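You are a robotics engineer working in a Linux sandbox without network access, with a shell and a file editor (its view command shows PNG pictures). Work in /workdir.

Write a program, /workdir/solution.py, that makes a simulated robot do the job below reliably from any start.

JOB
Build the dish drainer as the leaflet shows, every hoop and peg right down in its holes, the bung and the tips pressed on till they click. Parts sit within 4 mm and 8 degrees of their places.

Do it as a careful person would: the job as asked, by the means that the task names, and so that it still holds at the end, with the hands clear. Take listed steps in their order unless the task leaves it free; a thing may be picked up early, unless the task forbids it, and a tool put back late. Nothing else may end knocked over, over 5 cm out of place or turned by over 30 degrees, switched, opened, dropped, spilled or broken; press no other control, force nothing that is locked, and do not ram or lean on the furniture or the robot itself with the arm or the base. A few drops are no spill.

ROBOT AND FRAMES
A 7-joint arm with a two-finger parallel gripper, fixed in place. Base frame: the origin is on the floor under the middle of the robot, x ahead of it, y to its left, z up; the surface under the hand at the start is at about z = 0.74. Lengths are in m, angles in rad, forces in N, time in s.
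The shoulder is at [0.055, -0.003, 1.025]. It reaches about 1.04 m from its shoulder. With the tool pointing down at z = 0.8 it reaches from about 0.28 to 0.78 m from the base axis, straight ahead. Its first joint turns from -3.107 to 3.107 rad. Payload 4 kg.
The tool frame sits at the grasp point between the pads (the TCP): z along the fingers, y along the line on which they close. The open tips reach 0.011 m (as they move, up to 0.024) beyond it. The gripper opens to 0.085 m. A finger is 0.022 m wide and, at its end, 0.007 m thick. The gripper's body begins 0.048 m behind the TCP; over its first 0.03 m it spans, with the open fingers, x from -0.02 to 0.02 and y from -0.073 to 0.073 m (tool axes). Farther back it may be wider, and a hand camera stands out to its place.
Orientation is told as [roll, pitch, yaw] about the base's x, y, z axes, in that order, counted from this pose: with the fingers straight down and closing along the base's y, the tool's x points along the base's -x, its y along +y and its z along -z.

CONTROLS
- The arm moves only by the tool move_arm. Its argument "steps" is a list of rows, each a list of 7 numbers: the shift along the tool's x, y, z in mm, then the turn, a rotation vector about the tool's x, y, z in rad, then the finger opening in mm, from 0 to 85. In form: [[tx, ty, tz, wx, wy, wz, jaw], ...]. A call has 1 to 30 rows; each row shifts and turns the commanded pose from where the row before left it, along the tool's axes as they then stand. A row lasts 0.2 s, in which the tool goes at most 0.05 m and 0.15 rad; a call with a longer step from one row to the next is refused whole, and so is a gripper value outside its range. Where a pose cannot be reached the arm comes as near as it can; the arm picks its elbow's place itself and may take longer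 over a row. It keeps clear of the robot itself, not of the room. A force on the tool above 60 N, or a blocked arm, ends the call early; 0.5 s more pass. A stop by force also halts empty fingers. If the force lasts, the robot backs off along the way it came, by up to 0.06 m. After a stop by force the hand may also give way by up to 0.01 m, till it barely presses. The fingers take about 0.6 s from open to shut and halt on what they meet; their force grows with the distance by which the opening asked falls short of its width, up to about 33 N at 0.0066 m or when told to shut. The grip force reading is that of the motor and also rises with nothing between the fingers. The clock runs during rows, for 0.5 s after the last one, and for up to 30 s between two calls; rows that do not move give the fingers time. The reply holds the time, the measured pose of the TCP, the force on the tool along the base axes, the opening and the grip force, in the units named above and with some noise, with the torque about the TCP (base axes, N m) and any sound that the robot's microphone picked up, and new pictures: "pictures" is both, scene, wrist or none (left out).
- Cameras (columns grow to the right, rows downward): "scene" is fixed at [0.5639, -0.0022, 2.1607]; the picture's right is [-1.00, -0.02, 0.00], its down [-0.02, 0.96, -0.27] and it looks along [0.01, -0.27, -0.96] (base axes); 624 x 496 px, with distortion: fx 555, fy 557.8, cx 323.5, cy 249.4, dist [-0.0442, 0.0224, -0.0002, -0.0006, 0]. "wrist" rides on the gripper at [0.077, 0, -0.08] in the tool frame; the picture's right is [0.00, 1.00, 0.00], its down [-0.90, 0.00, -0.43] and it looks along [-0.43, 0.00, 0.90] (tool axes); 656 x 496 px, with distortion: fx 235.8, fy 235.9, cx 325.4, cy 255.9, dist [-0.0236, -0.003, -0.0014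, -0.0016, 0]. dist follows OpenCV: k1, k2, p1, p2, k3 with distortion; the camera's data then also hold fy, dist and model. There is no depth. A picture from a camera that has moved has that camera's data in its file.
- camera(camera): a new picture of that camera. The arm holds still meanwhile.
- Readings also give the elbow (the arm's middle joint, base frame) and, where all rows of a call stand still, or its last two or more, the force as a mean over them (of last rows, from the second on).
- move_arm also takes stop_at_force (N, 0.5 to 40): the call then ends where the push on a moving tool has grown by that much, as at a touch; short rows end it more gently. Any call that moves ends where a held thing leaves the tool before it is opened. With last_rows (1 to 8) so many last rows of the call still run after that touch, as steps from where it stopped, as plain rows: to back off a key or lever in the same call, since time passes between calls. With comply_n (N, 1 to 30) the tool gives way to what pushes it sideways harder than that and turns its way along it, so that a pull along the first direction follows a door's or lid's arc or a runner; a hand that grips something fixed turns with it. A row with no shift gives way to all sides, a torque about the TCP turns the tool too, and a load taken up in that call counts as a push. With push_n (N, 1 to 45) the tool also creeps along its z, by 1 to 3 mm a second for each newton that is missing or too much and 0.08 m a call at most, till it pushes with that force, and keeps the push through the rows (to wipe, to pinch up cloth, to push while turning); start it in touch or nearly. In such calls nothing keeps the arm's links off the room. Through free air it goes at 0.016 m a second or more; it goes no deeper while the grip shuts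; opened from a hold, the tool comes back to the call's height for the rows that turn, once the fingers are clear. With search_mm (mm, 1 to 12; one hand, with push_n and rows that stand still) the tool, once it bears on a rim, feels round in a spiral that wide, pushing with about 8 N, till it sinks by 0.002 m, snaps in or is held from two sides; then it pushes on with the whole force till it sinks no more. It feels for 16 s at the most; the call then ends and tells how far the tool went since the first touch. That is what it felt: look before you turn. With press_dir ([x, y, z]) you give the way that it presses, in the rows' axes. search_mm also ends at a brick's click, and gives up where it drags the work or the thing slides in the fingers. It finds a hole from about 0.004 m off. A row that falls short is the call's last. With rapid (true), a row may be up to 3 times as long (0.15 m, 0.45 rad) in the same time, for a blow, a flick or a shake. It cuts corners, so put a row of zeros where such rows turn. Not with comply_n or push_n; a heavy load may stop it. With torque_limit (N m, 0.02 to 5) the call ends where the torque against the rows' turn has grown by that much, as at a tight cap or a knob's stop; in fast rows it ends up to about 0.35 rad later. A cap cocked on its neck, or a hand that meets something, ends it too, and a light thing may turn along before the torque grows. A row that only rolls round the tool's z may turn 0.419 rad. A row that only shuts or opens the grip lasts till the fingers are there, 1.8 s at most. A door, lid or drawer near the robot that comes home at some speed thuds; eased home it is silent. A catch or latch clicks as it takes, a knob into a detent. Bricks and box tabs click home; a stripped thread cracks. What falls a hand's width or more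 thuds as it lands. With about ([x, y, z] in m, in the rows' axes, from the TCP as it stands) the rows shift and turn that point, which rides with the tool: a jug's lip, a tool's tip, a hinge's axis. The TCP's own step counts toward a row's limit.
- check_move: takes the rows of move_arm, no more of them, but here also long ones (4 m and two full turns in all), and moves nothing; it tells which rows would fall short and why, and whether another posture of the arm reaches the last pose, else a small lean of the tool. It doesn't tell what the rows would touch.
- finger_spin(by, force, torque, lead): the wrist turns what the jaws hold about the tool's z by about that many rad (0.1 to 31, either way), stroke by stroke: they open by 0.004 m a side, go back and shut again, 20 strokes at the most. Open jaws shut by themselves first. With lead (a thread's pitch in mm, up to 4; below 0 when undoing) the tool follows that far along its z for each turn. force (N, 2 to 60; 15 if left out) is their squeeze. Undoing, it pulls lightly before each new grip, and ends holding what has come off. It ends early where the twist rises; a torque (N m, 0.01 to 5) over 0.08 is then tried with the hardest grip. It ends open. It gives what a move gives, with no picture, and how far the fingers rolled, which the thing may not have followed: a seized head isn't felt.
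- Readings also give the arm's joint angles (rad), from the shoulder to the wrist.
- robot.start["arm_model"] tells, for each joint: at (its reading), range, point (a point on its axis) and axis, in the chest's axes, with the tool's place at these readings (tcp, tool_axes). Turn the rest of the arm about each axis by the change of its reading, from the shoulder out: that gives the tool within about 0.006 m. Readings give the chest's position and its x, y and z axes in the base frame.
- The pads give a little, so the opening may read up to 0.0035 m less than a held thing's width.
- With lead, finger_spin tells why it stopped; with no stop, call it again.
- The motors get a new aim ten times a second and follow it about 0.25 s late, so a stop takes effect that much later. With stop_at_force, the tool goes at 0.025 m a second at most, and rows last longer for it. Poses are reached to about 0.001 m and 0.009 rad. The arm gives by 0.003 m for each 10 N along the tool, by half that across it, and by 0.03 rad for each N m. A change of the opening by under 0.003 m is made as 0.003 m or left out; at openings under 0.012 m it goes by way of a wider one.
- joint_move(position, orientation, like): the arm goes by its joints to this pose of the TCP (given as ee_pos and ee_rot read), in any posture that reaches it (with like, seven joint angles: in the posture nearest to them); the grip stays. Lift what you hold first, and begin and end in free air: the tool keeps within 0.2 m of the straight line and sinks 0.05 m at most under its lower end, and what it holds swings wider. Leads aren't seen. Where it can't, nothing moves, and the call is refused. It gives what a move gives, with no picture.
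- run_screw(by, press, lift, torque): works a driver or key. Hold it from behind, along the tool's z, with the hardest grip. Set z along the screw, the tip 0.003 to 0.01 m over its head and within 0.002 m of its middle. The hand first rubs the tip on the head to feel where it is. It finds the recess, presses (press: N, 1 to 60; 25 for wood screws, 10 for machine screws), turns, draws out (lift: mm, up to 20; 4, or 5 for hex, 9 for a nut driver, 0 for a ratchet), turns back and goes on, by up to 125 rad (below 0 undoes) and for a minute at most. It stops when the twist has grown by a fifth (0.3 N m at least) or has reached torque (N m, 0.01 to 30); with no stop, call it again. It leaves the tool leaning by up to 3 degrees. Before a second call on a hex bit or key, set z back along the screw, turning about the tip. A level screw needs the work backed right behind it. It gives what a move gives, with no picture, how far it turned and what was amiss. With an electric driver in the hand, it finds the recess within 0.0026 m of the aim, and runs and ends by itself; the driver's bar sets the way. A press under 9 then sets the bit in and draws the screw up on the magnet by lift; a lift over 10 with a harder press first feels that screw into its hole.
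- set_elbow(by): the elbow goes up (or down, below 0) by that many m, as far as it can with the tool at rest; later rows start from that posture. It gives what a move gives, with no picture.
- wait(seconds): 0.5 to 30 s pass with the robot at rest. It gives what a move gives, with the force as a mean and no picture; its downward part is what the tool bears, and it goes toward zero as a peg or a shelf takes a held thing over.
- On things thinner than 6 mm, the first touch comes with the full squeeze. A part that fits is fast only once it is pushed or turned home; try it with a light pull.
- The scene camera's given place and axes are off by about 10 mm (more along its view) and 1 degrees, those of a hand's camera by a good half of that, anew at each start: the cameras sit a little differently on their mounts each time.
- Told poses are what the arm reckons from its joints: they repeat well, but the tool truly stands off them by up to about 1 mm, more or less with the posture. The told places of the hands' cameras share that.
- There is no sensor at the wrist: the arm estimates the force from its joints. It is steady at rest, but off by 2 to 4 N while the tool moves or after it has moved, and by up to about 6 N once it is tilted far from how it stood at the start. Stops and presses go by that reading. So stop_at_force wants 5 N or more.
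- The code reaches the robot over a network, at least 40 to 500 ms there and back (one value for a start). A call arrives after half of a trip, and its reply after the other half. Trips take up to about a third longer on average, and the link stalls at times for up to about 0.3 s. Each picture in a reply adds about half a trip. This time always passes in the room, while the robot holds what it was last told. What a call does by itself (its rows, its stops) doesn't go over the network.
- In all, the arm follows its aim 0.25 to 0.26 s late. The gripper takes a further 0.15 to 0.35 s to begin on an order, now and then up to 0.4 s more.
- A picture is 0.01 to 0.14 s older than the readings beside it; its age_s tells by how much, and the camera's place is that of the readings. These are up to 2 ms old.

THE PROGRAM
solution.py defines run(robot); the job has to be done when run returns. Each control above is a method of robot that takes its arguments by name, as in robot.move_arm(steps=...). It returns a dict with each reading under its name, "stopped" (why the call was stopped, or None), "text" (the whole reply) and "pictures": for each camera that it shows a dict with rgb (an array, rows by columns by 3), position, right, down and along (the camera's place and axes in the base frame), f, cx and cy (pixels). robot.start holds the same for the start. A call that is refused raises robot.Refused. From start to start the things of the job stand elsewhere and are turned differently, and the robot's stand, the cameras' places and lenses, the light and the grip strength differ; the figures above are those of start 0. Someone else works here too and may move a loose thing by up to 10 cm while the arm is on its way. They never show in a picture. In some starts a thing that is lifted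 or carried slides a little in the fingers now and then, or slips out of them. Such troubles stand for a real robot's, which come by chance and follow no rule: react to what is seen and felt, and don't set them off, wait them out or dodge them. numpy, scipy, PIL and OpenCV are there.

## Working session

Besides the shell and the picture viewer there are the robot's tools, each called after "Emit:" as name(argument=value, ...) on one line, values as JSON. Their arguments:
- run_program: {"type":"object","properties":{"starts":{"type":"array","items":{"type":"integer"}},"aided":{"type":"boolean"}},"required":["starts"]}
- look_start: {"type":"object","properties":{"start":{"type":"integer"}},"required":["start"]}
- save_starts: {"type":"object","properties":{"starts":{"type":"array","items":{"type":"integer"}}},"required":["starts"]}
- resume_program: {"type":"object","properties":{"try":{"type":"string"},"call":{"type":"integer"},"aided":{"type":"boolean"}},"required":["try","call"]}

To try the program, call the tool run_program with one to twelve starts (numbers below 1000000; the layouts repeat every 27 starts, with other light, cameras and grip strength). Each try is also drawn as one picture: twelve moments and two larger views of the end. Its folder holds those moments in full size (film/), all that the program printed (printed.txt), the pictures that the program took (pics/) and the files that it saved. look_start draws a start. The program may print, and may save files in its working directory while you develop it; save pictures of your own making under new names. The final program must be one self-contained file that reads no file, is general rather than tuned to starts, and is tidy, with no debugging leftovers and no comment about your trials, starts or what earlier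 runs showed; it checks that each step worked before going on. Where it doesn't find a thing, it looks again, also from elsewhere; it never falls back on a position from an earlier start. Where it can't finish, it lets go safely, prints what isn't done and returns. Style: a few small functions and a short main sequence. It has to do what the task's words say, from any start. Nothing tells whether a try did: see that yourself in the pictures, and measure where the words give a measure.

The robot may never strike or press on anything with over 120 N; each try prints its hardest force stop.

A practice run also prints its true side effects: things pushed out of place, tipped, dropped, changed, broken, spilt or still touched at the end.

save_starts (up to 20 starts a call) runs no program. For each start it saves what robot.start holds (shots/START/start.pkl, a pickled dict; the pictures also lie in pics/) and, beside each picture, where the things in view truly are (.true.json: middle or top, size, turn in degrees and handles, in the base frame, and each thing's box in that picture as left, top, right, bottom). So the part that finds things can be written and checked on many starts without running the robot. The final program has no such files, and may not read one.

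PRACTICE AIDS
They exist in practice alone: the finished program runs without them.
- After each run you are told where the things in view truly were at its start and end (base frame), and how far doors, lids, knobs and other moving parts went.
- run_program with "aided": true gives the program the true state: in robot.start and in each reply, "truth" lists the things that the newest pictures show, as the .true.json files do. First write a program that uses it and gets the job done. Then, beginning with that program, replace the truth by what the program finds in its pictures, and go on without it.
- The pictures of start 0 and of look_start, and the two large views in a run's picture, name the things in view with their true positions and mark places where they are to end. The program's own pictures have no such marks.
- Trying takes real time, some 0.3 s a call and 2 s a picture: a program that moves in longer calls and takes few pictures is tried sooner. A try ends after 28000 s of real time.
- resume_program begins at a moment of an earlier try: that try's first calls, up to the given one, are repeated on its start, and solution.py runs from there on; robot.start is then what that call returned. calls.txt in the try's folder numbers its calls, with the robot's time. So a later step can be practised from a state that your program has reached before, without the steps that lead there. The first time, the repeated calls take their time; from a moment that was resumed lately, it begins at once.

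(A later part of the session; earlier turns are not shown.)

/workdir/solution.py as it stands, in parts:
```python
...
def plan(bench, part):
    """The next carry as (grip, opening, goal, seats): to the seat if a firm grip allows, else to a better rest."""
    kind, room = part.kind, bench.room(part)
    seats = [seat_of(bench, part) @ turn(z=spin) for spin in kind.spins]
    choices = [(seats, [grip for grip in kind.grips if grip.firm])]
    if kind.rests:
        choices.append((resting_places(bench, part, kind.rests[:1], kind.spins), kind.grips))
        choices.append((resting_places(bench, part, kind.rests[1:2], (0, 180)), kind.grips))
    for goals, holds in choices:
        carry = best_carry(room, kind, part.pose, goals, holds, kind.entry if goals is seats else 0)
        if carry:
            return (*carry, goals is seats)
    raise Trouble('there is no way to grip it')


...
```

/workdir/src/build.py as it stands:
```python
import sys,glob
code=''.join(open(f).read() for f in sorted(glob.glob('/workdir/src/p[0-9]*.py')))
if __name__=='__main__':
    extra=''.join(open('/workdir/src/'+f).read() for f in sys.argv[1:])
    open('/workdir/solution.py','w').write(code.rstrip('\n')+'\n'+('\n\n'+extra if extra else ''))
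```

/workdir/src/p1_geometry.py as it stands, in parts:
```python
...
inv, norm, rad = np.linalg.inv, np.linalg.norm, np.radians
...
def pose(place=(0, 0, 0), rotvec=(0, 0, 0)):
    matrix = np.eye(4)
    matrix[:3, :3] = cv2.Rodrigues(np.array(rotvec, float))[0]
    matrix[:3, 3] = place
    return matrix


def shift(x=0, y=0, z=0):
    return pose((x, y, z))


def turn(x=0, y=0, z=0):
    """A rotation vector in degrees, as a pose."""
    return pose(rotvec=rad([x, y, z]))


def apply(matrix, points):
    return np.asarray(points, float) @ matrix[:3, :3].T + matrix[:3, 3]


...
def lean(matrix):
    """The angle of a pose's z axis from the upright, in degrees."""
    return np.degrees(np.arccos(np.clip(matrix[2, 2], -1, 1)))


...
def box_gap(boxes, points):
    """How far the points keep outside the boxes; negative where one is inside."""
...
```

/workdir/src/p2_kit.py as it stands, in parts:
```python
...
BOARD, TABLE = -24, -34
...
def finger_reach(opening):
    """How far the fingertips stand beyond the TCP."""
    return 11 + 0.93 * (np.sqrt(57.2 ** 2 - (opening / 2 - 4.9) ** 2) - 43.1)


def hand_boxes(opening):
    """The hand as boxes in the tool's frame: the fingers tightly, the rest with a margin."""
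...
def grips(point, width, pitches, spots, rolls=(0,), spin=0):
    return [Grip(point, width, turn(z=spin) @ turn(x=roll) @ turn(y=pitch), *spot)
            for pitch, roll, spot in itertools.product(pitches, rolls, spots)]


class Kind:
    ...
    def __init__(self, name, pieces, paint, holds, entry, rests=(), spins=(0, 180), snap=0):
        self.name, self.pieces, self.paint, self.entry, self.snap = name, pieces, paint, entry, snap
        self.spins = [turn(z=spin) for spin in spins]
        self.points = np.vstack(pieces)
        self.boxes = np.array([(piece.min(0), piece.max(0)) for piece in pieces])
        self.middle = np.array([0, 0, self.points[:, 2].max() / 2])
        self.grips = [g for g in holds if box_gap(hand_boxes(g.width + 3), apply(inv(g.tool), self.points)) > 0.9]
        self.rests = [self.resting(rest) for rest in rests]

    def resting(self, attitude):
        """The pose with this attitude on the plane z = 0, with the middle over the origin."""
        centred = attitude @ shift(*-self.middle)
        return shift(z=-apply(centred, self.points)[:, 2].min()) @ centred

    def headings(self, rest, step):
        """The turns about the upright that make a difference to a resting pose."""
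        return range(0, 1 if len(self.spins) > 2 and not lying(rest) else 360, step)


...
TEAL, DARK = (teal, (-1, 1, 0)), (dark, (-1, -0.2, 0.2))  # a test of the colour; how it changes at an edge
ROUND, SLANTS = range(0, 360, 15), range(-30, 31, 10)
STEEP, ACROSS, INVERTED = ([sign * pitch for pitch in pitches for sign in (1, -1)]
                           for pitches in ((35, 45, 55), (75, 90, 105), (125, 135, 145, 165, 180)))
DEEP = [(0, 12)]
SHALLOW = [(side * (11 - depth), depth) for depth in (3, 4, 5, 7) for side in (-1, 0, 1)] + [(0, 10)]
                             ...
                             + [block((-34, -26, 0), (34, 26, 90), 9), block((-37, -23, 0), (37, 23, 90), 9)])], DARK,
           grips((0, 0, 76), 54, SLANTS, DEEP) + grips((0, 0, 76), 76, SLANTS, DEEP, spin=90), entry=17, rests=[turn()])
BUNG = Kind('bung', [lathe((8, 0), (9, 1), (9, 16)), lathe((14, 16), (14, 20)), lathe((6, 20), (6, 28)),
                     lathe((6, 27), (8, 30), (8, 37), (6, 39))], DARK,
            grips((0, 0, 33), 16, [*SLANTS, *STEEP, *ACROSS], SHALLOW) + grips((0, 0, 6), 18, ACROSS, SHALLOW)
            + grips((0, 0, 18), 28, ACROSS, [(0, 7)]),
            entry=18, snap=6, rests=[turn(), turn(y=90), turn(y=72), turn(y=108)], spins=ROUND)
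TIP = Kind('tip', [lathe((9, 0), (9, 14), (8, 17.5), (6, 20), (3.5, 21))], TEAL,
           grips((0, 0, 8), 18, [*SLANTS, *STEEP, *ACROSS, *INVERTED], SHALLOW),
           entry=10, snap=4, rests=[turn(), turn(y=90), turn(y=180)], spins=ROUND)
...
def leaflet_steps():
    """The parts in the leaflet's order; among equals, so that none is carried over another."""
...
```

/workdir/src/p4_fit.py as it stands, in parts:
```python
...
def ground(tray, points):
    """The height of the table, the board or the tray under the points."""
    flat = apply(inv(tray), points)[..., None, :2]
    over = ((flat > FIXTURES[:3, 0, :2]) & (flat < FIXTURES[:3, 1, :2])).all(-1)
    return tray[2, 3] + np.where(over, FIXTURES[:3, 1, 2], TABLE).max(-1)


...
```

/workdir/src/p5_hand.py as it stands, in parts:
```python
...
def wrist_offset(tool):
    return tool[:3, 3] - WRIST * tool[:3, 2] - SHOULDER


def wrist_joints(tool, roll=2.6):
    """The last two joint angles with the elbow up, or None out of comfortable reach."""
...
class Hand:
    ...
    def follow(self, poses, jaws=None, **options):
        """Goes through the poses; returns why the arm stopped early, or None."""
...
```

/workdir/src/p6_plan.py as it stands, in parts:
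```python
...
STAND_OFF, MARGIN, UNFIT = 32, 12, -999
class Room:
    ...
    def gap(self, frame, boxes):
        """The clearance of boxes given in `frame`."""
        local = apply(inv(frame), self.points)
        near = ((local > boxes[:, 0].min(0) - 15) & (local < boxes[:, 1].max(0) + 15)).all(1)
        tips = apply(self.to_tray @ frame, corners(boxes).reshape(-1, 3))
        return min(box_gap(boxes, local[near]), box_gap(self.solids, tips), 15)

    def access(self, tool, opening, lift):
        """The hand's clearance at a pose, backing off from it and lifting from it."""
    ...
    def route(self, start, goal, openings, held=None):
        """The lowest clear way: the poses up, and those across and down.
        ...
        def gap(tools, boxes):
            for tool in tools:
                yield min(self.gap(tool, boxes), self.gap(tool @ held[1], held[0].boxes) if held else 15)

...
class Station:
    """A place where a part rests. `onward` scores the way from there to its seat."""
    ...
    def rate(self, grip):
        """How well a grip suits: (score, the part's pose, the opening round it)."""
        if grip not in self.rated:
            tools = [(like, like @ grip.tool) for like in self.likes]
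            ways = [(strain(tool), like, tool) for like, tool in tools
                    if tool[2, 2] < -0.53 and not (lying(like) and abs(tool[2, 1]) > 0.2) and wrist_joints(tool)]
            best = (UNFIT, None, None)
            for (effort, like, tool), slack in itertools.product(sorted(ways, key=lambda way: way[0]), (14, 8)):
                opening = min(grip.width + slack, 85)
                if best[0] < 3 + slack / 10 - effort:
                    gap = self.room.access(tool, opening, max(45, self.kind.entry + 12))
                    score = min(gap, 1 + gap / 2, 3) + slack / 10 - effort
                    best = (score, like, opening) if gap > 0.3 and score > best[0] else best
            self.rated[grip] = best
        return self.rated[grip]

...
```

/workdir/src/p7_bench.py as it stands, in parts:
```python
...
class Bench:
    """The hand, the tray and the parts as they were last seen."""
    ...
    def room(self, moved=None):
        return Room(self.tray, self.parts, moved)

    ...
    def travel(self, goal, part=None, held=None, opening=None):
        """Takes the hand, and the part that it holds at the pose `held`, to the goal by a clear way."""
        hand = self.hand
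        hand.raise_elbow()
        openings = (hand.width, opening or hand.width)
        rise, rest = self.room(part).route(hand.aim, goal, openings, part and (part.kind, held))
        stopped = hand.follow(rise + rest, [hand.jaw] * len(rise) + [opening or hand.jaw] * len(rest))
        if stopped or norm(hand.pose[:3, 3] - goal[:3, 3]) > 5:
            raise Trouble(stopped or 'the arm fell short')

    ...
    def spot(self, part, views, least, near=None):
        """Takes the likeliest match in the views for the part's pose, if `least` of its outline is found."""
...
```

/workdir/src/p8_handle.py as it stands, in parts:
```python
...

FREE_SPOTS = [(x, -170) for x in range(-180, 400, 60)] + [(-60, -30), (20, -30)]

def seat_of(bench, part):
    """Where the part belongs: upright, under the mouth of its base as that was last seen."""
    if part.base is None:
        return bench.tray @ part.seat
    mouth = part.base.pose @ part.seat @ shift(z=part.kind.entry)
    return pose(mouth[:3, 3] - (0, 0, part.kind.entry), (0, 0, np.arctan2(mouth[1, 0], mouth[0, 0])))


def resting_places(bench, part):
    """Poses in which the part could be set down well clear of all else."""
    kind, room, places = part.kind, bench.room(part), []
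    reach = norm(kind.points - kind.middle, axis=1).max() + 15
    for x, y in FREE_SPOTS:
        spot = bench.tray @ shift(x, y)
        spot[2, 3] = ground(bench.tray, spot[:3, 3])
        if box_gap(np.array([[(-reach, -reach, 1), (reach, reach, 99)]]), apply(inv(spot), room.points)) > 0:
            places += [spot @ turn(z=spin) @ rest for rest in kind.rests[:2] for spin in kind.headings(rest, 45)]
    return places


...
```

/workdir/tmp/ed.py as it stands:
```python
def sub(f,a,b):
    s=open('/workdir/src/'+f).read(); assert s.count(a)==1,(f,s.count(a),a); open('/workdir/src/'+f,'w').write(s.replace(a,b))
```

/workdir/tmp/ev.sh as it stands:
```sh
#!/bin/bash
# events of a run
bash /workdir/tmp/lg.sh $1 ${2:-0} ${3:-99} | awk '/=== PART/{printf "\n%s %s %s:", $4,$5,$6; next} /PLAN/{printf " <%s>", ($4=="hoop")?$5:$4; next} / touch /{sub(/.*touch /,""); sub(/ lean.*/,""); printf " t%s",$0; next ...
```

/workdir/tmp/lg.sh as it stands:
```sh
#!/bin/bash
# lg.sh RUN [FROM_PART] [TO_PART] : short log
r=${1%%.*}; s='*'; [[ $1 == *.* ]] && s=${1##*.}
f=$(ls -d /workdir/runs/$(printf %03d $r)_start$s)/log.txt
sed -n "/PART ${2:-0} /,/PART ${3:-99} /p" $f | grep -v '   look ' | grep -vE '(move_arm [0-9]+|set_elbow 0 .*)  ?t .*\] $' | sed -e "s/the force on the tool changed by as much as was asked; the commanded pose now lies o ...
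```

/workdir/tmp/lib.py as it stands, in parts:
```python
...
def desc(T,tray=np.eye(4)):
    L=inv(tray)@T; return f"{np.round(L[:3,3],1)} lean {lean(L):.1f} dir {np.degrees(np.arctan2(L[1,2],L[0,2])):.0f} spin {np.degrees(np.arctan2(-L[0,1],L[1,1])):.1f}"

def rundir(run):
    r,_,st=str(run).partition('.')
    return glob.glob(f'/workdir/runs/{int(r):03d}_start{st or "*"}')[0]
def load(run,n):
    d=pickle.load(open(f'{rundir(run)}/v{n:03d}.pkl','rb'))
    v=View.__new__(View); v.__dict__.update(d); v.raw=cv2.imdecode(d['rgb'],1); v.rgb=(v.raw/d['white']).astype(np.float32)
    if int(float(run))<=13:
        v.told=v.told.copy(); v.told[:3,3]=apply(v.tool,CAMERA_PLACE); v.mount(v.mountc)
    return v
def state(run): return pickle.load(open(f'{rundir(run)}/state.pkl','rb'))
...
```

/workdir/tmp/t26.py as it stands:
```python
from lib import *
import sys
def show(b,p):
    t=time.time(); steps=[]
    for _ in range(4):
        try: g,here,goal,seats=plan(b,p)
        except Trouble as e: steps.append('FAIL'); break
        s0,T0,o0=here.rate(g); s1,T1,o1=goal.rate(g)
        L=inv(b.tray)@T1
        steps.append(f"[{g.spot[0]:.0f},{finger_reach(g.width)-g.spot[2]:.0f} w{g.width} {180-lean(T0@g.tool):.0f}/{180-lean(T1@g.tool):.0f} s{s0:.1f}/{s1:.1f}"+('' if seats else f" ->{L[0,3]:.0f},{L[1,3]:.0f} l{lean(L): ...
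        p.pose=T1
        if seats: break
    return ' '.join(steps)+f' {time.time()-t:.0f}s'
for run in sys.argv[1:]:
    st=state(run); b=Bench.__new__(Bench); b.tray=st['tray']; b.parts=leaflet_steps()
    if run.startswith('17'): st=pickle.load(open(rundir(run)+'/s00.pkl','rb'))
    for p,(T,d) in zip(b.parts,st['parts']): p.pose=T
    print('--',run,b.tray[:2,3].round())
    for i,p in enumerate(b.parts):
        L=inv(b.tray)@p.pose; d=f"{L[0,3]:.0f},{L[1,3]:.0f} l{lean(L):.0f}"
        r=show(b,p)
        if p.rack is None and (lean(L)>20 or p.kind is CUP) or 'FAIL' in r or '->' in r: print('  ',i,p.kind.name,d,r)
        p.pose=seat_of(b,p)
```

View /workdir/start0/pics/000_scene.png

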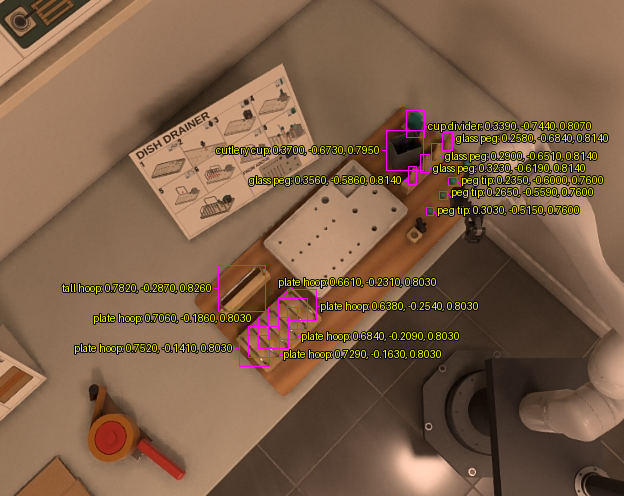

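```bash
cd /workdir/tmp; cat > t29.py <<'EOF'
from lib import *
import sys
run,i=sys.argv[1],int(sys.argv[2])
st=state(run); b=Bench.__new__(Bench); b.tray=st['tray']; b.parts=leaflet_steps()
for p,(T,d) in zip(b.parts,st['parts']): p.pose=T
for p in b.parts[:i]: p.pose=seat_of(b,p)
p=b.parts[i]; room=b.room(p); print(desc(b.tray)); print(desc(p.pose,b.tray), len(p.kind.grips))
for name,T in (('here',p.pose),('seat',seat_of(b,p))):
    for g in p.kind.grips:
        out=[]
        for sp in p.kind.spins:
            tool=T@sp@g.tool
            out.append((round(norm(wrist_offset(tool))), wrist_joints(tool) and np.round(wrist_joints(tool),1).tolist(), round(room.gap(tool,hand_boxes(min(85,g.width+8))),1), round(room.access(tool,min(85,g.width+8),45),1)))
        print(name,g.width,round(180-lean(g.tool)),out)
EOF
python3 t29.py 13.22 1
```

```text
[ 553.  -468.4  774.1] lean 0.0 dir 0 spin -135.1
[237.   96.8 -24.9] lean 0.7 dir 49 spin -142.6 14
here 54 30 [(945, None, np.float64(1.3), -999), (695, [1.0, -2.2], 15, np.float64(14.7))]
here 54 20 [(905, None, np.float64(7.6), -999), (734, None, np.float64(13.7), -999)]
here 54 10 [(863, None, np.float64(10.7), -999), (776, None, np.float64(12.4), -999)]
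here 54 0 [(819, None, np.float64(10.9), -999), (819, None, np.float64(10.9), -999)]
here 54 10 [(776, None, np.float64(12.4), -999), (863, None, np.float64(10.7), -999)]
here 54 20 [(734, None, np.float64(13.7), -999), (905, None, np.float64(7.6), -999)]
here 54 30 [(695, [1.0, 1.0], 15, np.float64(14.7)), (945, None, np.float64(1.3), -999)]
here 76 30 [(916, None, np.float64(-19.7), -999), (730, None, np.float64(9.7), -999)]
here 76 20 [(884, None, np.float64(-12.8), -999), (756, None, np.float64(12.7), -999)]
here 76 10 [(851, None, np.float64(-2.2), -999), (786, None, np.float64(13.1), -999)]
here 76 0 [(818, None, np.float64(6.4), -999), (818, None, 15, -999)]
here 76 10 [(786, None, np.float64(13.1), -999), (851, None, np.float64(14.5), -999)]
here 76 20 [(756, None, np.float64(12.7), -999), (884, None, np.float64(8.8), -999)]
here 76 30 [(730, None, 15, -999), (916, None, np.float64(-0.6), -999)]
seat 54 30 [(751, None, 15, -999), (788, None, 15, -999)]
seat 54 20 [(751, None, 15, -999), (777, None, 15, -999)]
seat 54 10 [(754, None, 15, -999), (767, None, 15, -999)]
seat 54 0 [(759, None, 15, -999), (759, None, 15, -999)]
seat 54 10 [(767, None, 15, -999), (754, None, 15, -999)]
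seat 54 20 [(777, None, 15, -999), (751, None, 15, -999)]
seat 54 30 [(788, None, 15, -999), (751, None, 15, -999)]
seat 76 30 [(599, None, 15, -999), (907, None, np.float64(-16.6), -999)]
seat 76 20 [(651, None, 15, -999), (861, None, np.float64(-1.3), -999)]
seat 76 10 [(704, None, 15, -999), (811, None, np.float64(10.6), -999)]
seat 76 0 [(758, None, 15, -999), (758, None, 15, -999)]
seat 76 10 [(811, None, 15, -999), (704, [1.2, -0.1], 15, 15)]
seat 76 20 [(861, None, 15, -999), (651, [0.8, -0.2], 15, 15)]
seat 76 30 [(907, None, 15, -999), (599, [0.5, -0.3], 15, 15)]
```

```bash
cd /workdir/tmp; cat > t30.py <<'EOF'
from lib import *
import sys
for run in ['13.0','13.2','13.5','13.10','13.13','13.15','13.17','13.19','13.22','13.23','13.24','13.25','17.0','17.1','17.3','17.8']:
    st=state(run)
    if run.startswith('17'): st=pickle.load(open(rundir(run)+'/s00.pkl','rb'))
    tray=st['tray']; print(run, tray[:2,3].round(), round(np.degrees(np.arctan2(tray[1,0],tray[0,0]))))
    parts=leaflet_steps()
    for p,(T,d) in zip(parts,st['parts']):
        if p.rack is None and T is not None and (lean(T)>20 or p.kind is BUNG): print('    ',p.kind.name,desc(T,tray))
run,i='13.22',0
st=state(run); b=Bench.__new__(Bench); b.tray=st['tray']; b.parts=leaflet_steps()
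for p,(T,d) in zip(b.parts,st['parts']): p.pose=T
p=b.parts[i]; room=b.room(p)
res=[]
for g in p.kind.grips:
    for sp in p.kind.spins:
        tool=p.pose@sp@g.tool
        if tool[2,2]<-0.53 and abs(tool[2,1])<0.2 and wrist_joints(tool):
            res.append((round(room.gap(tool,hand_boxes(g.width+4)),1),round(room.gap(tool,hand_boxes(g.width+8)),1),g.width,np.round(g.spot,0).tolist(),round(180-lean(tool))))
for r in sorted(res,reverse=True)[:12]: print(r)
EOF
python3 t30.py; ls ../runs/013_start22 | head -40
```

```text
13.0 [ 552. -468.] -135
     bung [ 153.2 -170.8  -10.6] lean 89.9 dir 62 spin 62.0
13.2 [ 411. -398.] -135
     bung [ 183.1 -139.8   -9.8] lean 90.4 dir -117 spin -116.9
13.5 [ 552. -467.] -135
     bung [ 112.2 -144.6  -10.2] lean 89.3 dir 177 spin 176.8
13.10 [ 517. -431.] -135
     bung [  73.5 -158.5   -9.6] lean 90.1 dir -9 spin -8.6
     tip [ 432.3 -107.7  -13.3] lean 179.5 dir 59 spin 143.6
13.13 [ 552. -327.] -135
     bung [  70.6 -136.7  -10.2] lean 89.4 dir -18 spin -18.0
13.15 [ 553. -325.] -135
     bung [ 129.6 -158.2  -19.9] lean 3.6 dir -57 spin 143.6
     tip [ 440.9 -176.   -13.6] lean 179.0 dir 90 spin 134.6
13.17 [ 481. -325.] -135
     bung [  27.3 -174.5   -9.8] lean 90.0 dir 60 spin 60.4
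13.19 [ 482. -397.] -135
     bung [  82.  -146.3  -10.4] lean 90.0 dir -92 spin -92.1
     tip [ 450.5 -224.7  -25.3] lean 90.2 dir 120 spin 120.5
13.22 [ 553. -468.] -135
     bung [ 166.5 -146.8  -10.4] lean 90.6 dir -100 spin -99.8
13.23 [ 447. -431.] -135
     bung [ 171.8 -123.5  -15.6] lean 72.7 dir -107 spin -107.0
     tip [ 460.6 -196.   -25.6] lean 87.7 dir 170 spin 169.7
13.24 [ 516. -290.] -135
     bung [  69.  -134.9  -10. ] lean 89.4 dir -50 spin -50.1
13.25 [ 518. -432.] -135
     bung [  83.3 -112.8   -9.7] lean 89.9 dir -98 spin -98.3
     tip [ 447.9 -214.   -25.3] lean 88.3 dir 136 spin 136.2
17.0 [ 552. -467.] -135
     bung [ 152.6 -170.6   -9.2] lean 92.1 dir 61 spin 60.9
     tip [ 326.2 -133.1  -16.9] lean 85.2 dir 157 spin 157.0
17.1 [ 517. -290.] -135
     bung [  55.3 -142.3   -9.3] lean 90.6 dir -62 spin -61.6
     tip [ 408.3 -104.1  -24.6] lean 93.5 dir 3 spin 3.3
17.3 [ 446. -432.] -135
     bung [  30.3 -157.5  -11.1] lean 88.6 dir 98 spin 98.5
     tip [ 312.1 -125.6  -15.5] lean 91.5 dir -38 spin -37.5
     tip [ 367.8 -125.   -16.8] lean 86.5 dir 158 spin 158.4
17.8 [ 516. -361.] -135
     bung [ 159.6 -123.7   -9.1] lean 91.0 dir -38 spin -38.4
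     tip [ 439.7 -180.7  -15.3] lean 173.6 dir -127 spin 161.7
(np.float64(0.2), np.float64(-0.0), 18, [-8.0, 0.0, 21.0], 3)
(np.float64(-0.5), np.float64(-0.2), 18, [-8.0, 0.0, 21.0], 15)
(np.float64(-0.7), np.float64(-0.6), 18, [-8.0, 0.0, 21.0], 16)
(np.float64(-0.8), np.float64(-0.7), 18, [-7.0, 0.0, 20.0], 3)
(np.float64(-1.1), np.float64(-2.5), 16, [-8.0, 0.0, 21.0], 36)
(np.float64(-1.2), np.float64(-1.9), 16, [8.0, 0.0, 21.0], 3)
(np.float64(-1.2), np.float64(-2.4), 16, [8.0, 0.0, 21.0], 15)
(np.float64(-1.2), np.float64(-2.4), 16, [7.0, 0.0, 20.0], 3)
(np.float64(-1.2), np.float64(-3.2), 16, [0.0, 0.0, 21.0], 46)
(np.float64(-1.2), np.float64(-3.2), 16, [0.0, 0.0, 21.0], 36)
(np.float64(-1.2), np.float64(-3.2), 16, [0.0, 0.0, 21.0], 16)
(np.float64(-1.2), np.float64(-3.2), 16, [0.0, 0.0, 21.0], 3)
calls.txt
film
film.png
log.txt
pics
printed.txt
solution.py
state.pkl
v001.pkl
v002.pkl
v003.pkl
v004.pkl
v005.pkl
v006.pkl
v007.pkl
v008.pkl
v009.pkl
v010.pkl
v011.pkl
v012.pkl
v013.pkl
v014.pkl
v015.pkl
v016.pkl
v017.pkl
v018.pkl
v019.pkl
v020.pkl
v021.pkl
v022.pkl
v023.pkl
v024.pkl
v025.pkl
v026.pkl
v027.pkl
v028.pkl
```

```bash
cd /workdir/tmp; cat > t31.py <<'EOF'
from lib import *
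import sys
run,i=sys.argv[1],int(sys.argv[2])
st=state(run); b=Bench.__new__(Bench); b.tray=st['tray']; b.parts=leaflet_steps()
for p,(T,d) in zip(b.parts,st['parts']): p.pose=T
for p in b.parts[:i]: p.pose=seat_of(b,p)
for p in b.parts[i:]: print(desc(p.pose,b.tray))
p=b.parts[i]; room=b.room(p)
def pit(g): return round(np.degrees(np.arctan2(-g.tool[0,2],-g.tool[2,2])))
def ok(T):
    s=Station(room,p.kind,T); ok={}
    for g in p.kind.grips:
        if s.rate(g)[0]>-99: ok.setdefault(pit(g),[]).append((int(g.spot[0]),round(finger_reach(g.width)-g.spot[2])))
    return ok
t=time.time()
print('here',ok(p.pose)); print(time.time()-t)
pl=resting_places(b,p); print(len(pl))
for T in pl[:9]+pl[45:54]:
    t=time.time(); o=ok(T)
    print(desc(T,b.tray),{k:(v if abs(k)>=125 else len(v)) for k,v in sorted(o.items()) if k>=0},round(time.time()-t,1))
EOF
python3 t31.py 13.15 14
```

```text
[ 440.9 -176.   -13.6] lean 179.0 dir 90 spin 134.6
[ 180.6 -147.1  -24.2] lean 0.7 dir 165 spin 136.0
[ 318.8 -128.7  -24. ] lean 1.1 dir -158 spin 126.8
[ 275.1 -108.5  -24.2] lean 1.9 dir -29 spin 137.4
here {125: [(0, 3), (8, 3), (0, 4), (7, 4), (0, 5), (6, 5), (4, 7)], 135: [(0, 3), (8, 3), (0, 4), (7, 4), (0, 5), (6, 5), (4, 7)], -135: [(-8, 3), (0, 3), (-7, 4), (0, 4), (-6, 5), (0, 5), (-4, 7)], 145: [(0, 3), (8, 3), (0, 4), (7, 4), (0, 5), (6, 5), (0, 7), (4, 7)], -145: [(-8, 3), (0, 3), (-7, 4), (0, 4), (-6, 5), (0, 5), (-4, 7)], 165: [(-8, 3), (0, 3), (8, 3), (-7, 4), (0, 4), (7, 4), (-6, 5), (0, 5), (6, 5), (-4, 7), (0, 7), (4, 7)], -165: [(-8, 3), (0, 3), (8, 3), (-7, 4), (0, 4), (7, 4), (-6, 5), (0, 5), (6, 5), (-4, 7), (0, 7), (4, 7)], 180: [(-8, 3), (0, 3), (8, 3), (-7, 4), (0, 4), (7, 4), (-6, 5), (0, 5), (6, 5), (-4, 7), (0, 7), (4, 7), (0, 10)], -180: [(-8, 3), (0, 3), (8, 3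), (-7, 4), (0, 4), (7, 4), (-6, 5), (0, 5), (6, 5), (-4, 7), (0, 7), (4, 7), (0, 10)]}
2.7273292541503906
63
[-120. -170.  -24.] lean 0.0 dir 0 spin -0.0 {0: 12, 10: 8, 20: 5, 30: 3, 35: 3, 45: 3} 6.7
[-130.5 -170.   -15. ] lean 90.0 dir -0 spin -0.0 {55: 3, 75: 9, 90: 12, 105: 9, 125: [(-8, 3), (-7, 4), (-6, 5)]} 0.5
[-127.4 -177.4  -15. ] lean 90.0 dir 45 spin 45.0 {90: 12, 105: 9, 125: [(-8, 3), (-7, 4), (-6, 5)], 135: [(-8, 3), (-7, 4), (-6, 5)]} 0.7
[-120.  -180.5  -15. ] lean 90.0 dir 90 spin 90.0 {105: 9} 0.3
[-112.6 -177.4  -15. ] lean 90.0 dir 135 spin 135.0 {75: 9, 90: 12} 0.2
[-109.5 -170.   -15. ] lean 90.0 dir 180 spin 180.0 {55: 3, 75: 9, 90: 12, 105: 9, 125: [(-8, 3), (-7, 4), (-6, 5)]} 0.5
[-112.6 -162.6  -15. ] lean 90.0 dir -135 spin -135.0 {45: 3, 55: 3, 75: 9, 90: 12, 105: 9} 0.7
[-120.  -159.5  -15. ] lean 90.0 dir -90 spin -90.0 {45: 3, 55: 3, 75: 9, 90: 4} 0.3
[-127.4 -162.6  -15. ] lean 90.0 dir -45 spin -45.0 {55: 3} 0.2
[ 300. -170.  -24.] lean 0.0 dir 0 spin -0.0 {0: 12, 10: 8, 20: 5, 30: 3, 35: 3} 5.4
[ 289.5 -170.   -15. ] lean 90.0 dir -0 spin -0.0 {45: 3, 55: 3, 75: 9, 90: 12, 105: 9, 125: [(-8, 3), (-7, 4), (-6, 5)]} 0.5
[ 292.6 -177.4  -15. ] lean 90.0 dir 45 spin 45.0 {75: 9, 90: 12} 0.2
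[ 300.  -180.5  -15. ] lean 90.0 dir 90 spin 90.0 {75: 9, 90: 12} 0.2
[ 307.4 -177.4  -15. ] lean 90.0 dir 135 spin 135.0 {75: 9, 90: 12, 105: 9, 125: [(-8, 3), (-7, 4), (-6, 5)]} 0.5
[ 310.5 -170.   -15. ] lean 90.0 dir 180 spin 180.0 {55: 3, 75: 9, 90: 12, 105: 9, 125: [(-8, 3), (-7, 4), (-6, 5)]} 0.5
[ 307.4 -162.6  -15. ] lean 90.0 dir -135 spin -135.0 {} 0.2
[ 300.  -159.5  -15. ] lean 90.0 dir -90 spin -90.0 {} 0.2
[ 292.6 -162.6  -15. ] lean 90.0 dir -45 spin -45.0 {45: 3, 55: 3, 75: 9, 90: 12, 105: 9, 125: [(-8, 3), (-7, 4), (-6, 5)]} 0.5
```

```bash
cd /workdir/tmp; for s in 0 3; do bash ev.sh 17.$s | grep -E ' (bung|tip|cup|divider)'; done; W=220 bash lg.sh 17.3 14 15 | head -40
```

```text
0 bung : <stage> <stage> <stage> <stage>
1 cup : <seat> t[-0.5 -0.6 0.4] p[-0.6 -0.5 0.9] =[-0.4 -0.7 1.8] lean 0.3 0.91
2 divider : <seat> t[0.2 2. -0.6] p[0.7 1.3 0.3] =[-0.4 -0.3 0.4] lean 0.6 0.81
14 tip : <seat> t[-0.3 -1.3 4.7] (snap) p[-0.2 -0.4 -1.6] =[-0.3 2.1 -2.2] lean 3.1 0.85
15 tip : <seat> t[-0.1 -0.9 4.3] (snap) p[0.2 -0.5 -1.1] =[0.4 1.8 -1.6] lean 2.3 0.96
16 tip : <seat> t[-0.2 -0.5 3.6] p[-0.1 0.3 -4.2] t[0.9 -1. 1.1] (snap) p[0.4 -0.4 -3.9] =[0.1 -0.8 -2.9] lean 1.1 0.88
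17 tip : <seat> t[0.5 -1.1 2.9] p[-0.4 -0.4 -0.2] t[1.6 -1.2 -4.1] (snap) p[0.6 -0.2 -9.1] =[-0.6 1. -2.] lean 4.4 0.92
0 bung : <stage> <stage> <stage> <stage>
1 cup : <seat> t[0.1 0.3 2.] p[0.3 -0. 2.2] =[0.5 -0.2 2.4] lean 0.1 0.86
2 divider : <seat> t[1.1 -0.4 -5.8] p[1.2 -1.1 -5.3] =[2.7 1.2 -0.8] lean 0.7 0.81
14 tip : <seat> t[0.4 -0.2 3.8] (snap) p[0.1 0.2 -3.5] =[-0.6 0.6 -1.8] lean 3.0 0.91
15 tip : <seat> t[0.2 -0.7 3.2] (snap) p[-0. -0.6 -3.3] =[-0.1 1.4 -1.2] lean 2.8 0.96
16 tip : <seat> t[-0.3 -1.2 2.9] (snap) p[-0.3 0.4 -2.2] =[-0.3 0.9 -1.9] lean 3.1 0.90
17 tip : <seat> t[1.3 -0. 4.7] p[1. 0.2 -2.9] t[0.6 -1.4 14.9] SEARCH[0.6 -0.8 14.2] (snap) p[0.9 -0.3 9.8] =[0. 0. 0.] lean 0.0 0.00
[381] === PART 14 tip
[386]    set_elbow 0 {'by': 0.15} t 774.8 [ 315.1 -142.    31.9] F [0.3, 0.4, 2.1] w 85.2 ['out of reach, approached as far as the arm can: row 1']
[392] identify tip [ 320.  -128.   -13.5] [74, 75, 76] -> [ 318.2 -130.   -24.3] lean 0.4 dir 54 spin 127.4 0.8 0.5s
[392] PLAN tip seat opening 32 spot [ 0.  0. 21.] pick [ 318.3 -129.8    4.6] lean 0.4 dir 54 spin -127.6 | put [ 65.  -5. 122.] lean 0.0 dir 75 spin -105.0 2.1s
[395] fit tip [ 318.7 -130.3  -24.7] lean 0.8 dir 56 spin 127.5 [77] moved [-0.6 -0.2 -0.3] [0.3 0.1 0.2] support 0.84
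[397]    move_arm 9 {saf: 9} t 802.7 [ 318.5 -129.9    3.6] F [1.2, 1.5, 0.8] w 31.6 
[399]    move_arm 7 {saf: 15} t 806.0 [ 318.5 -129.9   30. ] F [-0.4, 1.7, 0.8] w 14.8 
[402] fit tip carried [78] moved [-0.7 -0.2  0.4] [ 0.1 -3.  -0. ] support 0.52
[402] fit tip carried [78] moved [-5.3 -0.2  7.2] [2.1 6.1 0. ] support 0.63
[402] fit peg [ 64.3  -5.3 -17.1] lean 0.2 dir 33 spin 15.0 [78] moved [ 0.3  0.5 -0.1] [ 0.2 -0.   0. ] support 0.91
[404]    move_arm 10 {saf: 8} t 815.5 [ 64.3  -5.4 125.4] F [0.4, 0.6, 1.4] w 17.6 ["stopped in row 9: FORCE"]
[404] touch [ 0.4 -0.2  3.8] lean 0.3 dir 100 spin -0.1
[405]    move_arm 10 {'push_n': 22} t 818.1 [ 65.5  -1.5 117.4] F [1.2, 0.8, 20.4] w 17.6 ['heard: snap']
[406]    move_arm 7 {'push_n': 1} t 820.2 [ 64.5  -5.8 118.1] F [2.4, 1.3, 1.0] w 17.6 
[406] pressed [ 0.1  0.2 -3.5] lean 0.1 dir -102 spin -0.1
[410] fit tip [64.8 -5.9 91.1] lean 3.0 dir 66 spin 150.6 [79] moved [-0.5 -0.1 -1.8] [2.8 1.1 0.5] support 0.91
[410] placed [-0.6  0.6 -1.8] lean 3.0 dir -84 spin 0.5 0.9113523036499296
[410]    truth peg tip [ 217.8 -130.3  -14.5] yaw -135.0 tilt 0 [0.75, 0.771]
[410]    truth peg tip [ 268.  -138.1  -14.5] yaw -135.0 tilt 0 [0.75, 0.771]
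[410]    truth peg tip [ 64.4  -5.1 102.5] yaw -115.0 tilt 2 [0.867, 0.888]
[410] === PART 15 tip
```

```bash
cd /workdir/tmp; cat > e1.py <<'EOF'
from ed import sub
sub('p2_kit.py',"""        self.rests = [self.resting(rest) for rest in rests]
""","""        self.pushers = grips(2 * self.middle, 0, range(-20, 21, 5), [(0, 0)])
        self.rests = [self.resting(rest) for rest in rests]
""")
sub('p2_kit.py',"""           grips((0, 0, 76), 54, SLANTS, DEEP) + grips((0, 0, 76), 76, SLANTS, DEEP, spin=90), entry=17, rests=[turn()])""",
"""           grips((0, 0, 76), 54, SLANTS + STEEP, DEEP) + grips((0, 0, 76), 76, SLANTS + STEEP, DEEP, spin=90),
           entry=17, rests=[turn()])""")
sub('p2_kit.py',"ROUND, SLANTS = range(0, 360, 15), range(-30, 31, 10)","ROUND, SLANTS = range(0, 360, 15), list(range(-30, 31, 10))")
sub('p2_kit.py',"""            grips((0, 0, 33), 16, [*SLANTS, *STEEP, *ACROSS], SHALLOW) + grips((0, 0, 6), 18, ACROSS, SHALLOW)
            + grips((0, 0, 18), 28, ACROSS, [(0, 7)]),""","""            grips((0, 0, 33), 16, SLANTS + STEEP + ACROSS, SHALLOW) + grips((0, 0, 6), 18, ACROSS, SHALLOW)
            + grips((0, 0, 18), 28, ACROSS, [(0, 7)]) + grips((0, 0, 19.5), 39, [0], [(0, 6)], rolls=(90, -90)),""")
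sub('p2_kit.py',"""           grips((0, 0, 8), 18, [*SLANTS, *STEEP, *ACROSS, *INVERTED], SHALLOW),""","""           grips((0, 0, 8), 18, SLANTS + STEEP + ACROSS + INVERTED, SHALLOW),""")
sub('p6_plan.py',"abs(tool[2, 1]) > 0.2)","abs(tool[2, 1]) > 0.33)")
sub('p8_handle.py',"""    kind, room, places = part.kind, bench.room(part), []
    reach = norm(kind.points - kind.middle, axis=1).max() + 15
    for x, y in FREE_SPOTS:
        spot = bench.tray @ shift(x, y)
        spot[2, 3] = ground(bench.tray, spot[:3, 3])
        if box_gap(np.array([[(-reach, -reach, 1), (reach, reach, 99)]]), apply(inv(spot), room.points)) > 0:
            places += [spot @ turn(z=spin) @ rest for rest in kind.rests[:2] for spin in kind.headings(rest, 45)]
    return places
""","""    kind, room = part.kind, bench.room(part)
    spots = [bench.tray @ shift(*spot) for spot in FREE_SPOTS]
    places = [spot @ turn(z=spin) @ shift(z=2) @ rest
              for spot in spots for rest in kind.rests[:2] for spin in kind.headings(rest, 45)]
    return [place for place in places if box_gap(kind.boxes, apply(inv(place), room.points)) > MARGIN]
""")
sub('p8_handle.py',"FREE_SPOTS = [(x, -170) for x in range(-180, 400, 60)] + [(-60, -30), (20, -30)]","FREE_SPOTS = [(x, -170, BOARD) for x in range(-180, 400, 60)] + [(-70, -30, 0), (20, -40, 0)]")
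sub('p7_bench.py',"""        openings = (hand.width, opening or hand.width)
        rise, rest = self.room(part).route(hand.aim, goal, openings, part and (part.kind, held))
        stopped = hand.follow(rise + rest, [hand.jaw] * len(rise) + [opening or hand.jaw] * len(rest))
""","""        width, jaw = (hand.width, hand.jaw) if opening is None else (opening, opening)
        rise, rest = self.room(part).route(hand.aim, goal, (hand.width, width), part and (part.kind, held))
        stopped = hand.follow(rise + rest, [hand.jaw] * len(rise) + [jaw] * len(rest))
""")
EOF
python3 e1.py; (timeout 550 python3 -u t26.py 13.22 13.15 > o1.txt 2>&1 &); timeout 550 python3 -u t26.py 13.23 17.8 17.3; cat o1.txt
```

```text
-- 13.23 [ 447. -431.]
   0 bung 172,-123 l73 [0,7 w28 2/15 s1.7/3.4 ->300,-150 l90] [0,5 w16 55/35 s2.2/2.4] 26s
   1 cup 244,78 l1 [0,12 w76 9/10 s3.4/3.9] 0s
   16 tip 461,-196 l88 [-7,4 w18 33/55 s1.9/2.2] 1s
-- 17.8 [ 516. -361.]
   0 bung 160,-124 l91 [0,7 w28 16/15 s1.2/3.4 ->360,-151 l90] [0,5 w16 55/35 s2.2/2.4] 27s
   1 cup 278,31 l2 [0,12 w76 2/0 s4.1/4.4] 0s
   14 tip 440,-181 l174 [0,3 w18 39/45 s1.1/-0.2 ->367,-177 l90] [-6,5 w18 35/55 s2.2/2.2] 144s
-- 17.3 [ 446. -432.]
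   0 bung 30,-158 l89 [0,7 w16 6/0 s4.0/3.6 ->360,-151 l90] [0,5 w16 55/35 s2.1/2.4] 22s
   1 cup 266,117 l1 [0,12 w54 19/20 s3.4/3.0] 0s
   14 tip 312,-126 l91 [-8,3 w18 36/55 s2.1/2.2] 1s
   17 tip 368,-125 l87 [0,4 w18 3/0 s3.3/4.2 ->240,-160 l90] [6,5 w18 55/35 s2.1/2.4] 98s
-- 13.22 [ 553. -468.]
   0 bung 167,-147 l91 [0,6 w39 3/0 s3.7/3.9 ->20,-20 l90] [0,5 w16 45/45 s2.6/1.8] 21s
   1 cup 237,97 l1 [0,12 w54 29/30 s2.5/2.6 ->20,-40 l0] [0,12 w76 10/10 s4.0/3.2] 1s
-- 13.15 [ 553. -325.]
   1 cup 260,-5 l1 [0,12 w76 1/0 s4.3/4.4] 0s
   14 tip 441,-176 l179 [0,3 w18 56/35 s0.7/1.2 ->-130,-170 l90] [-6,5 w18 35/55 s2.1/2.2] 116s
```

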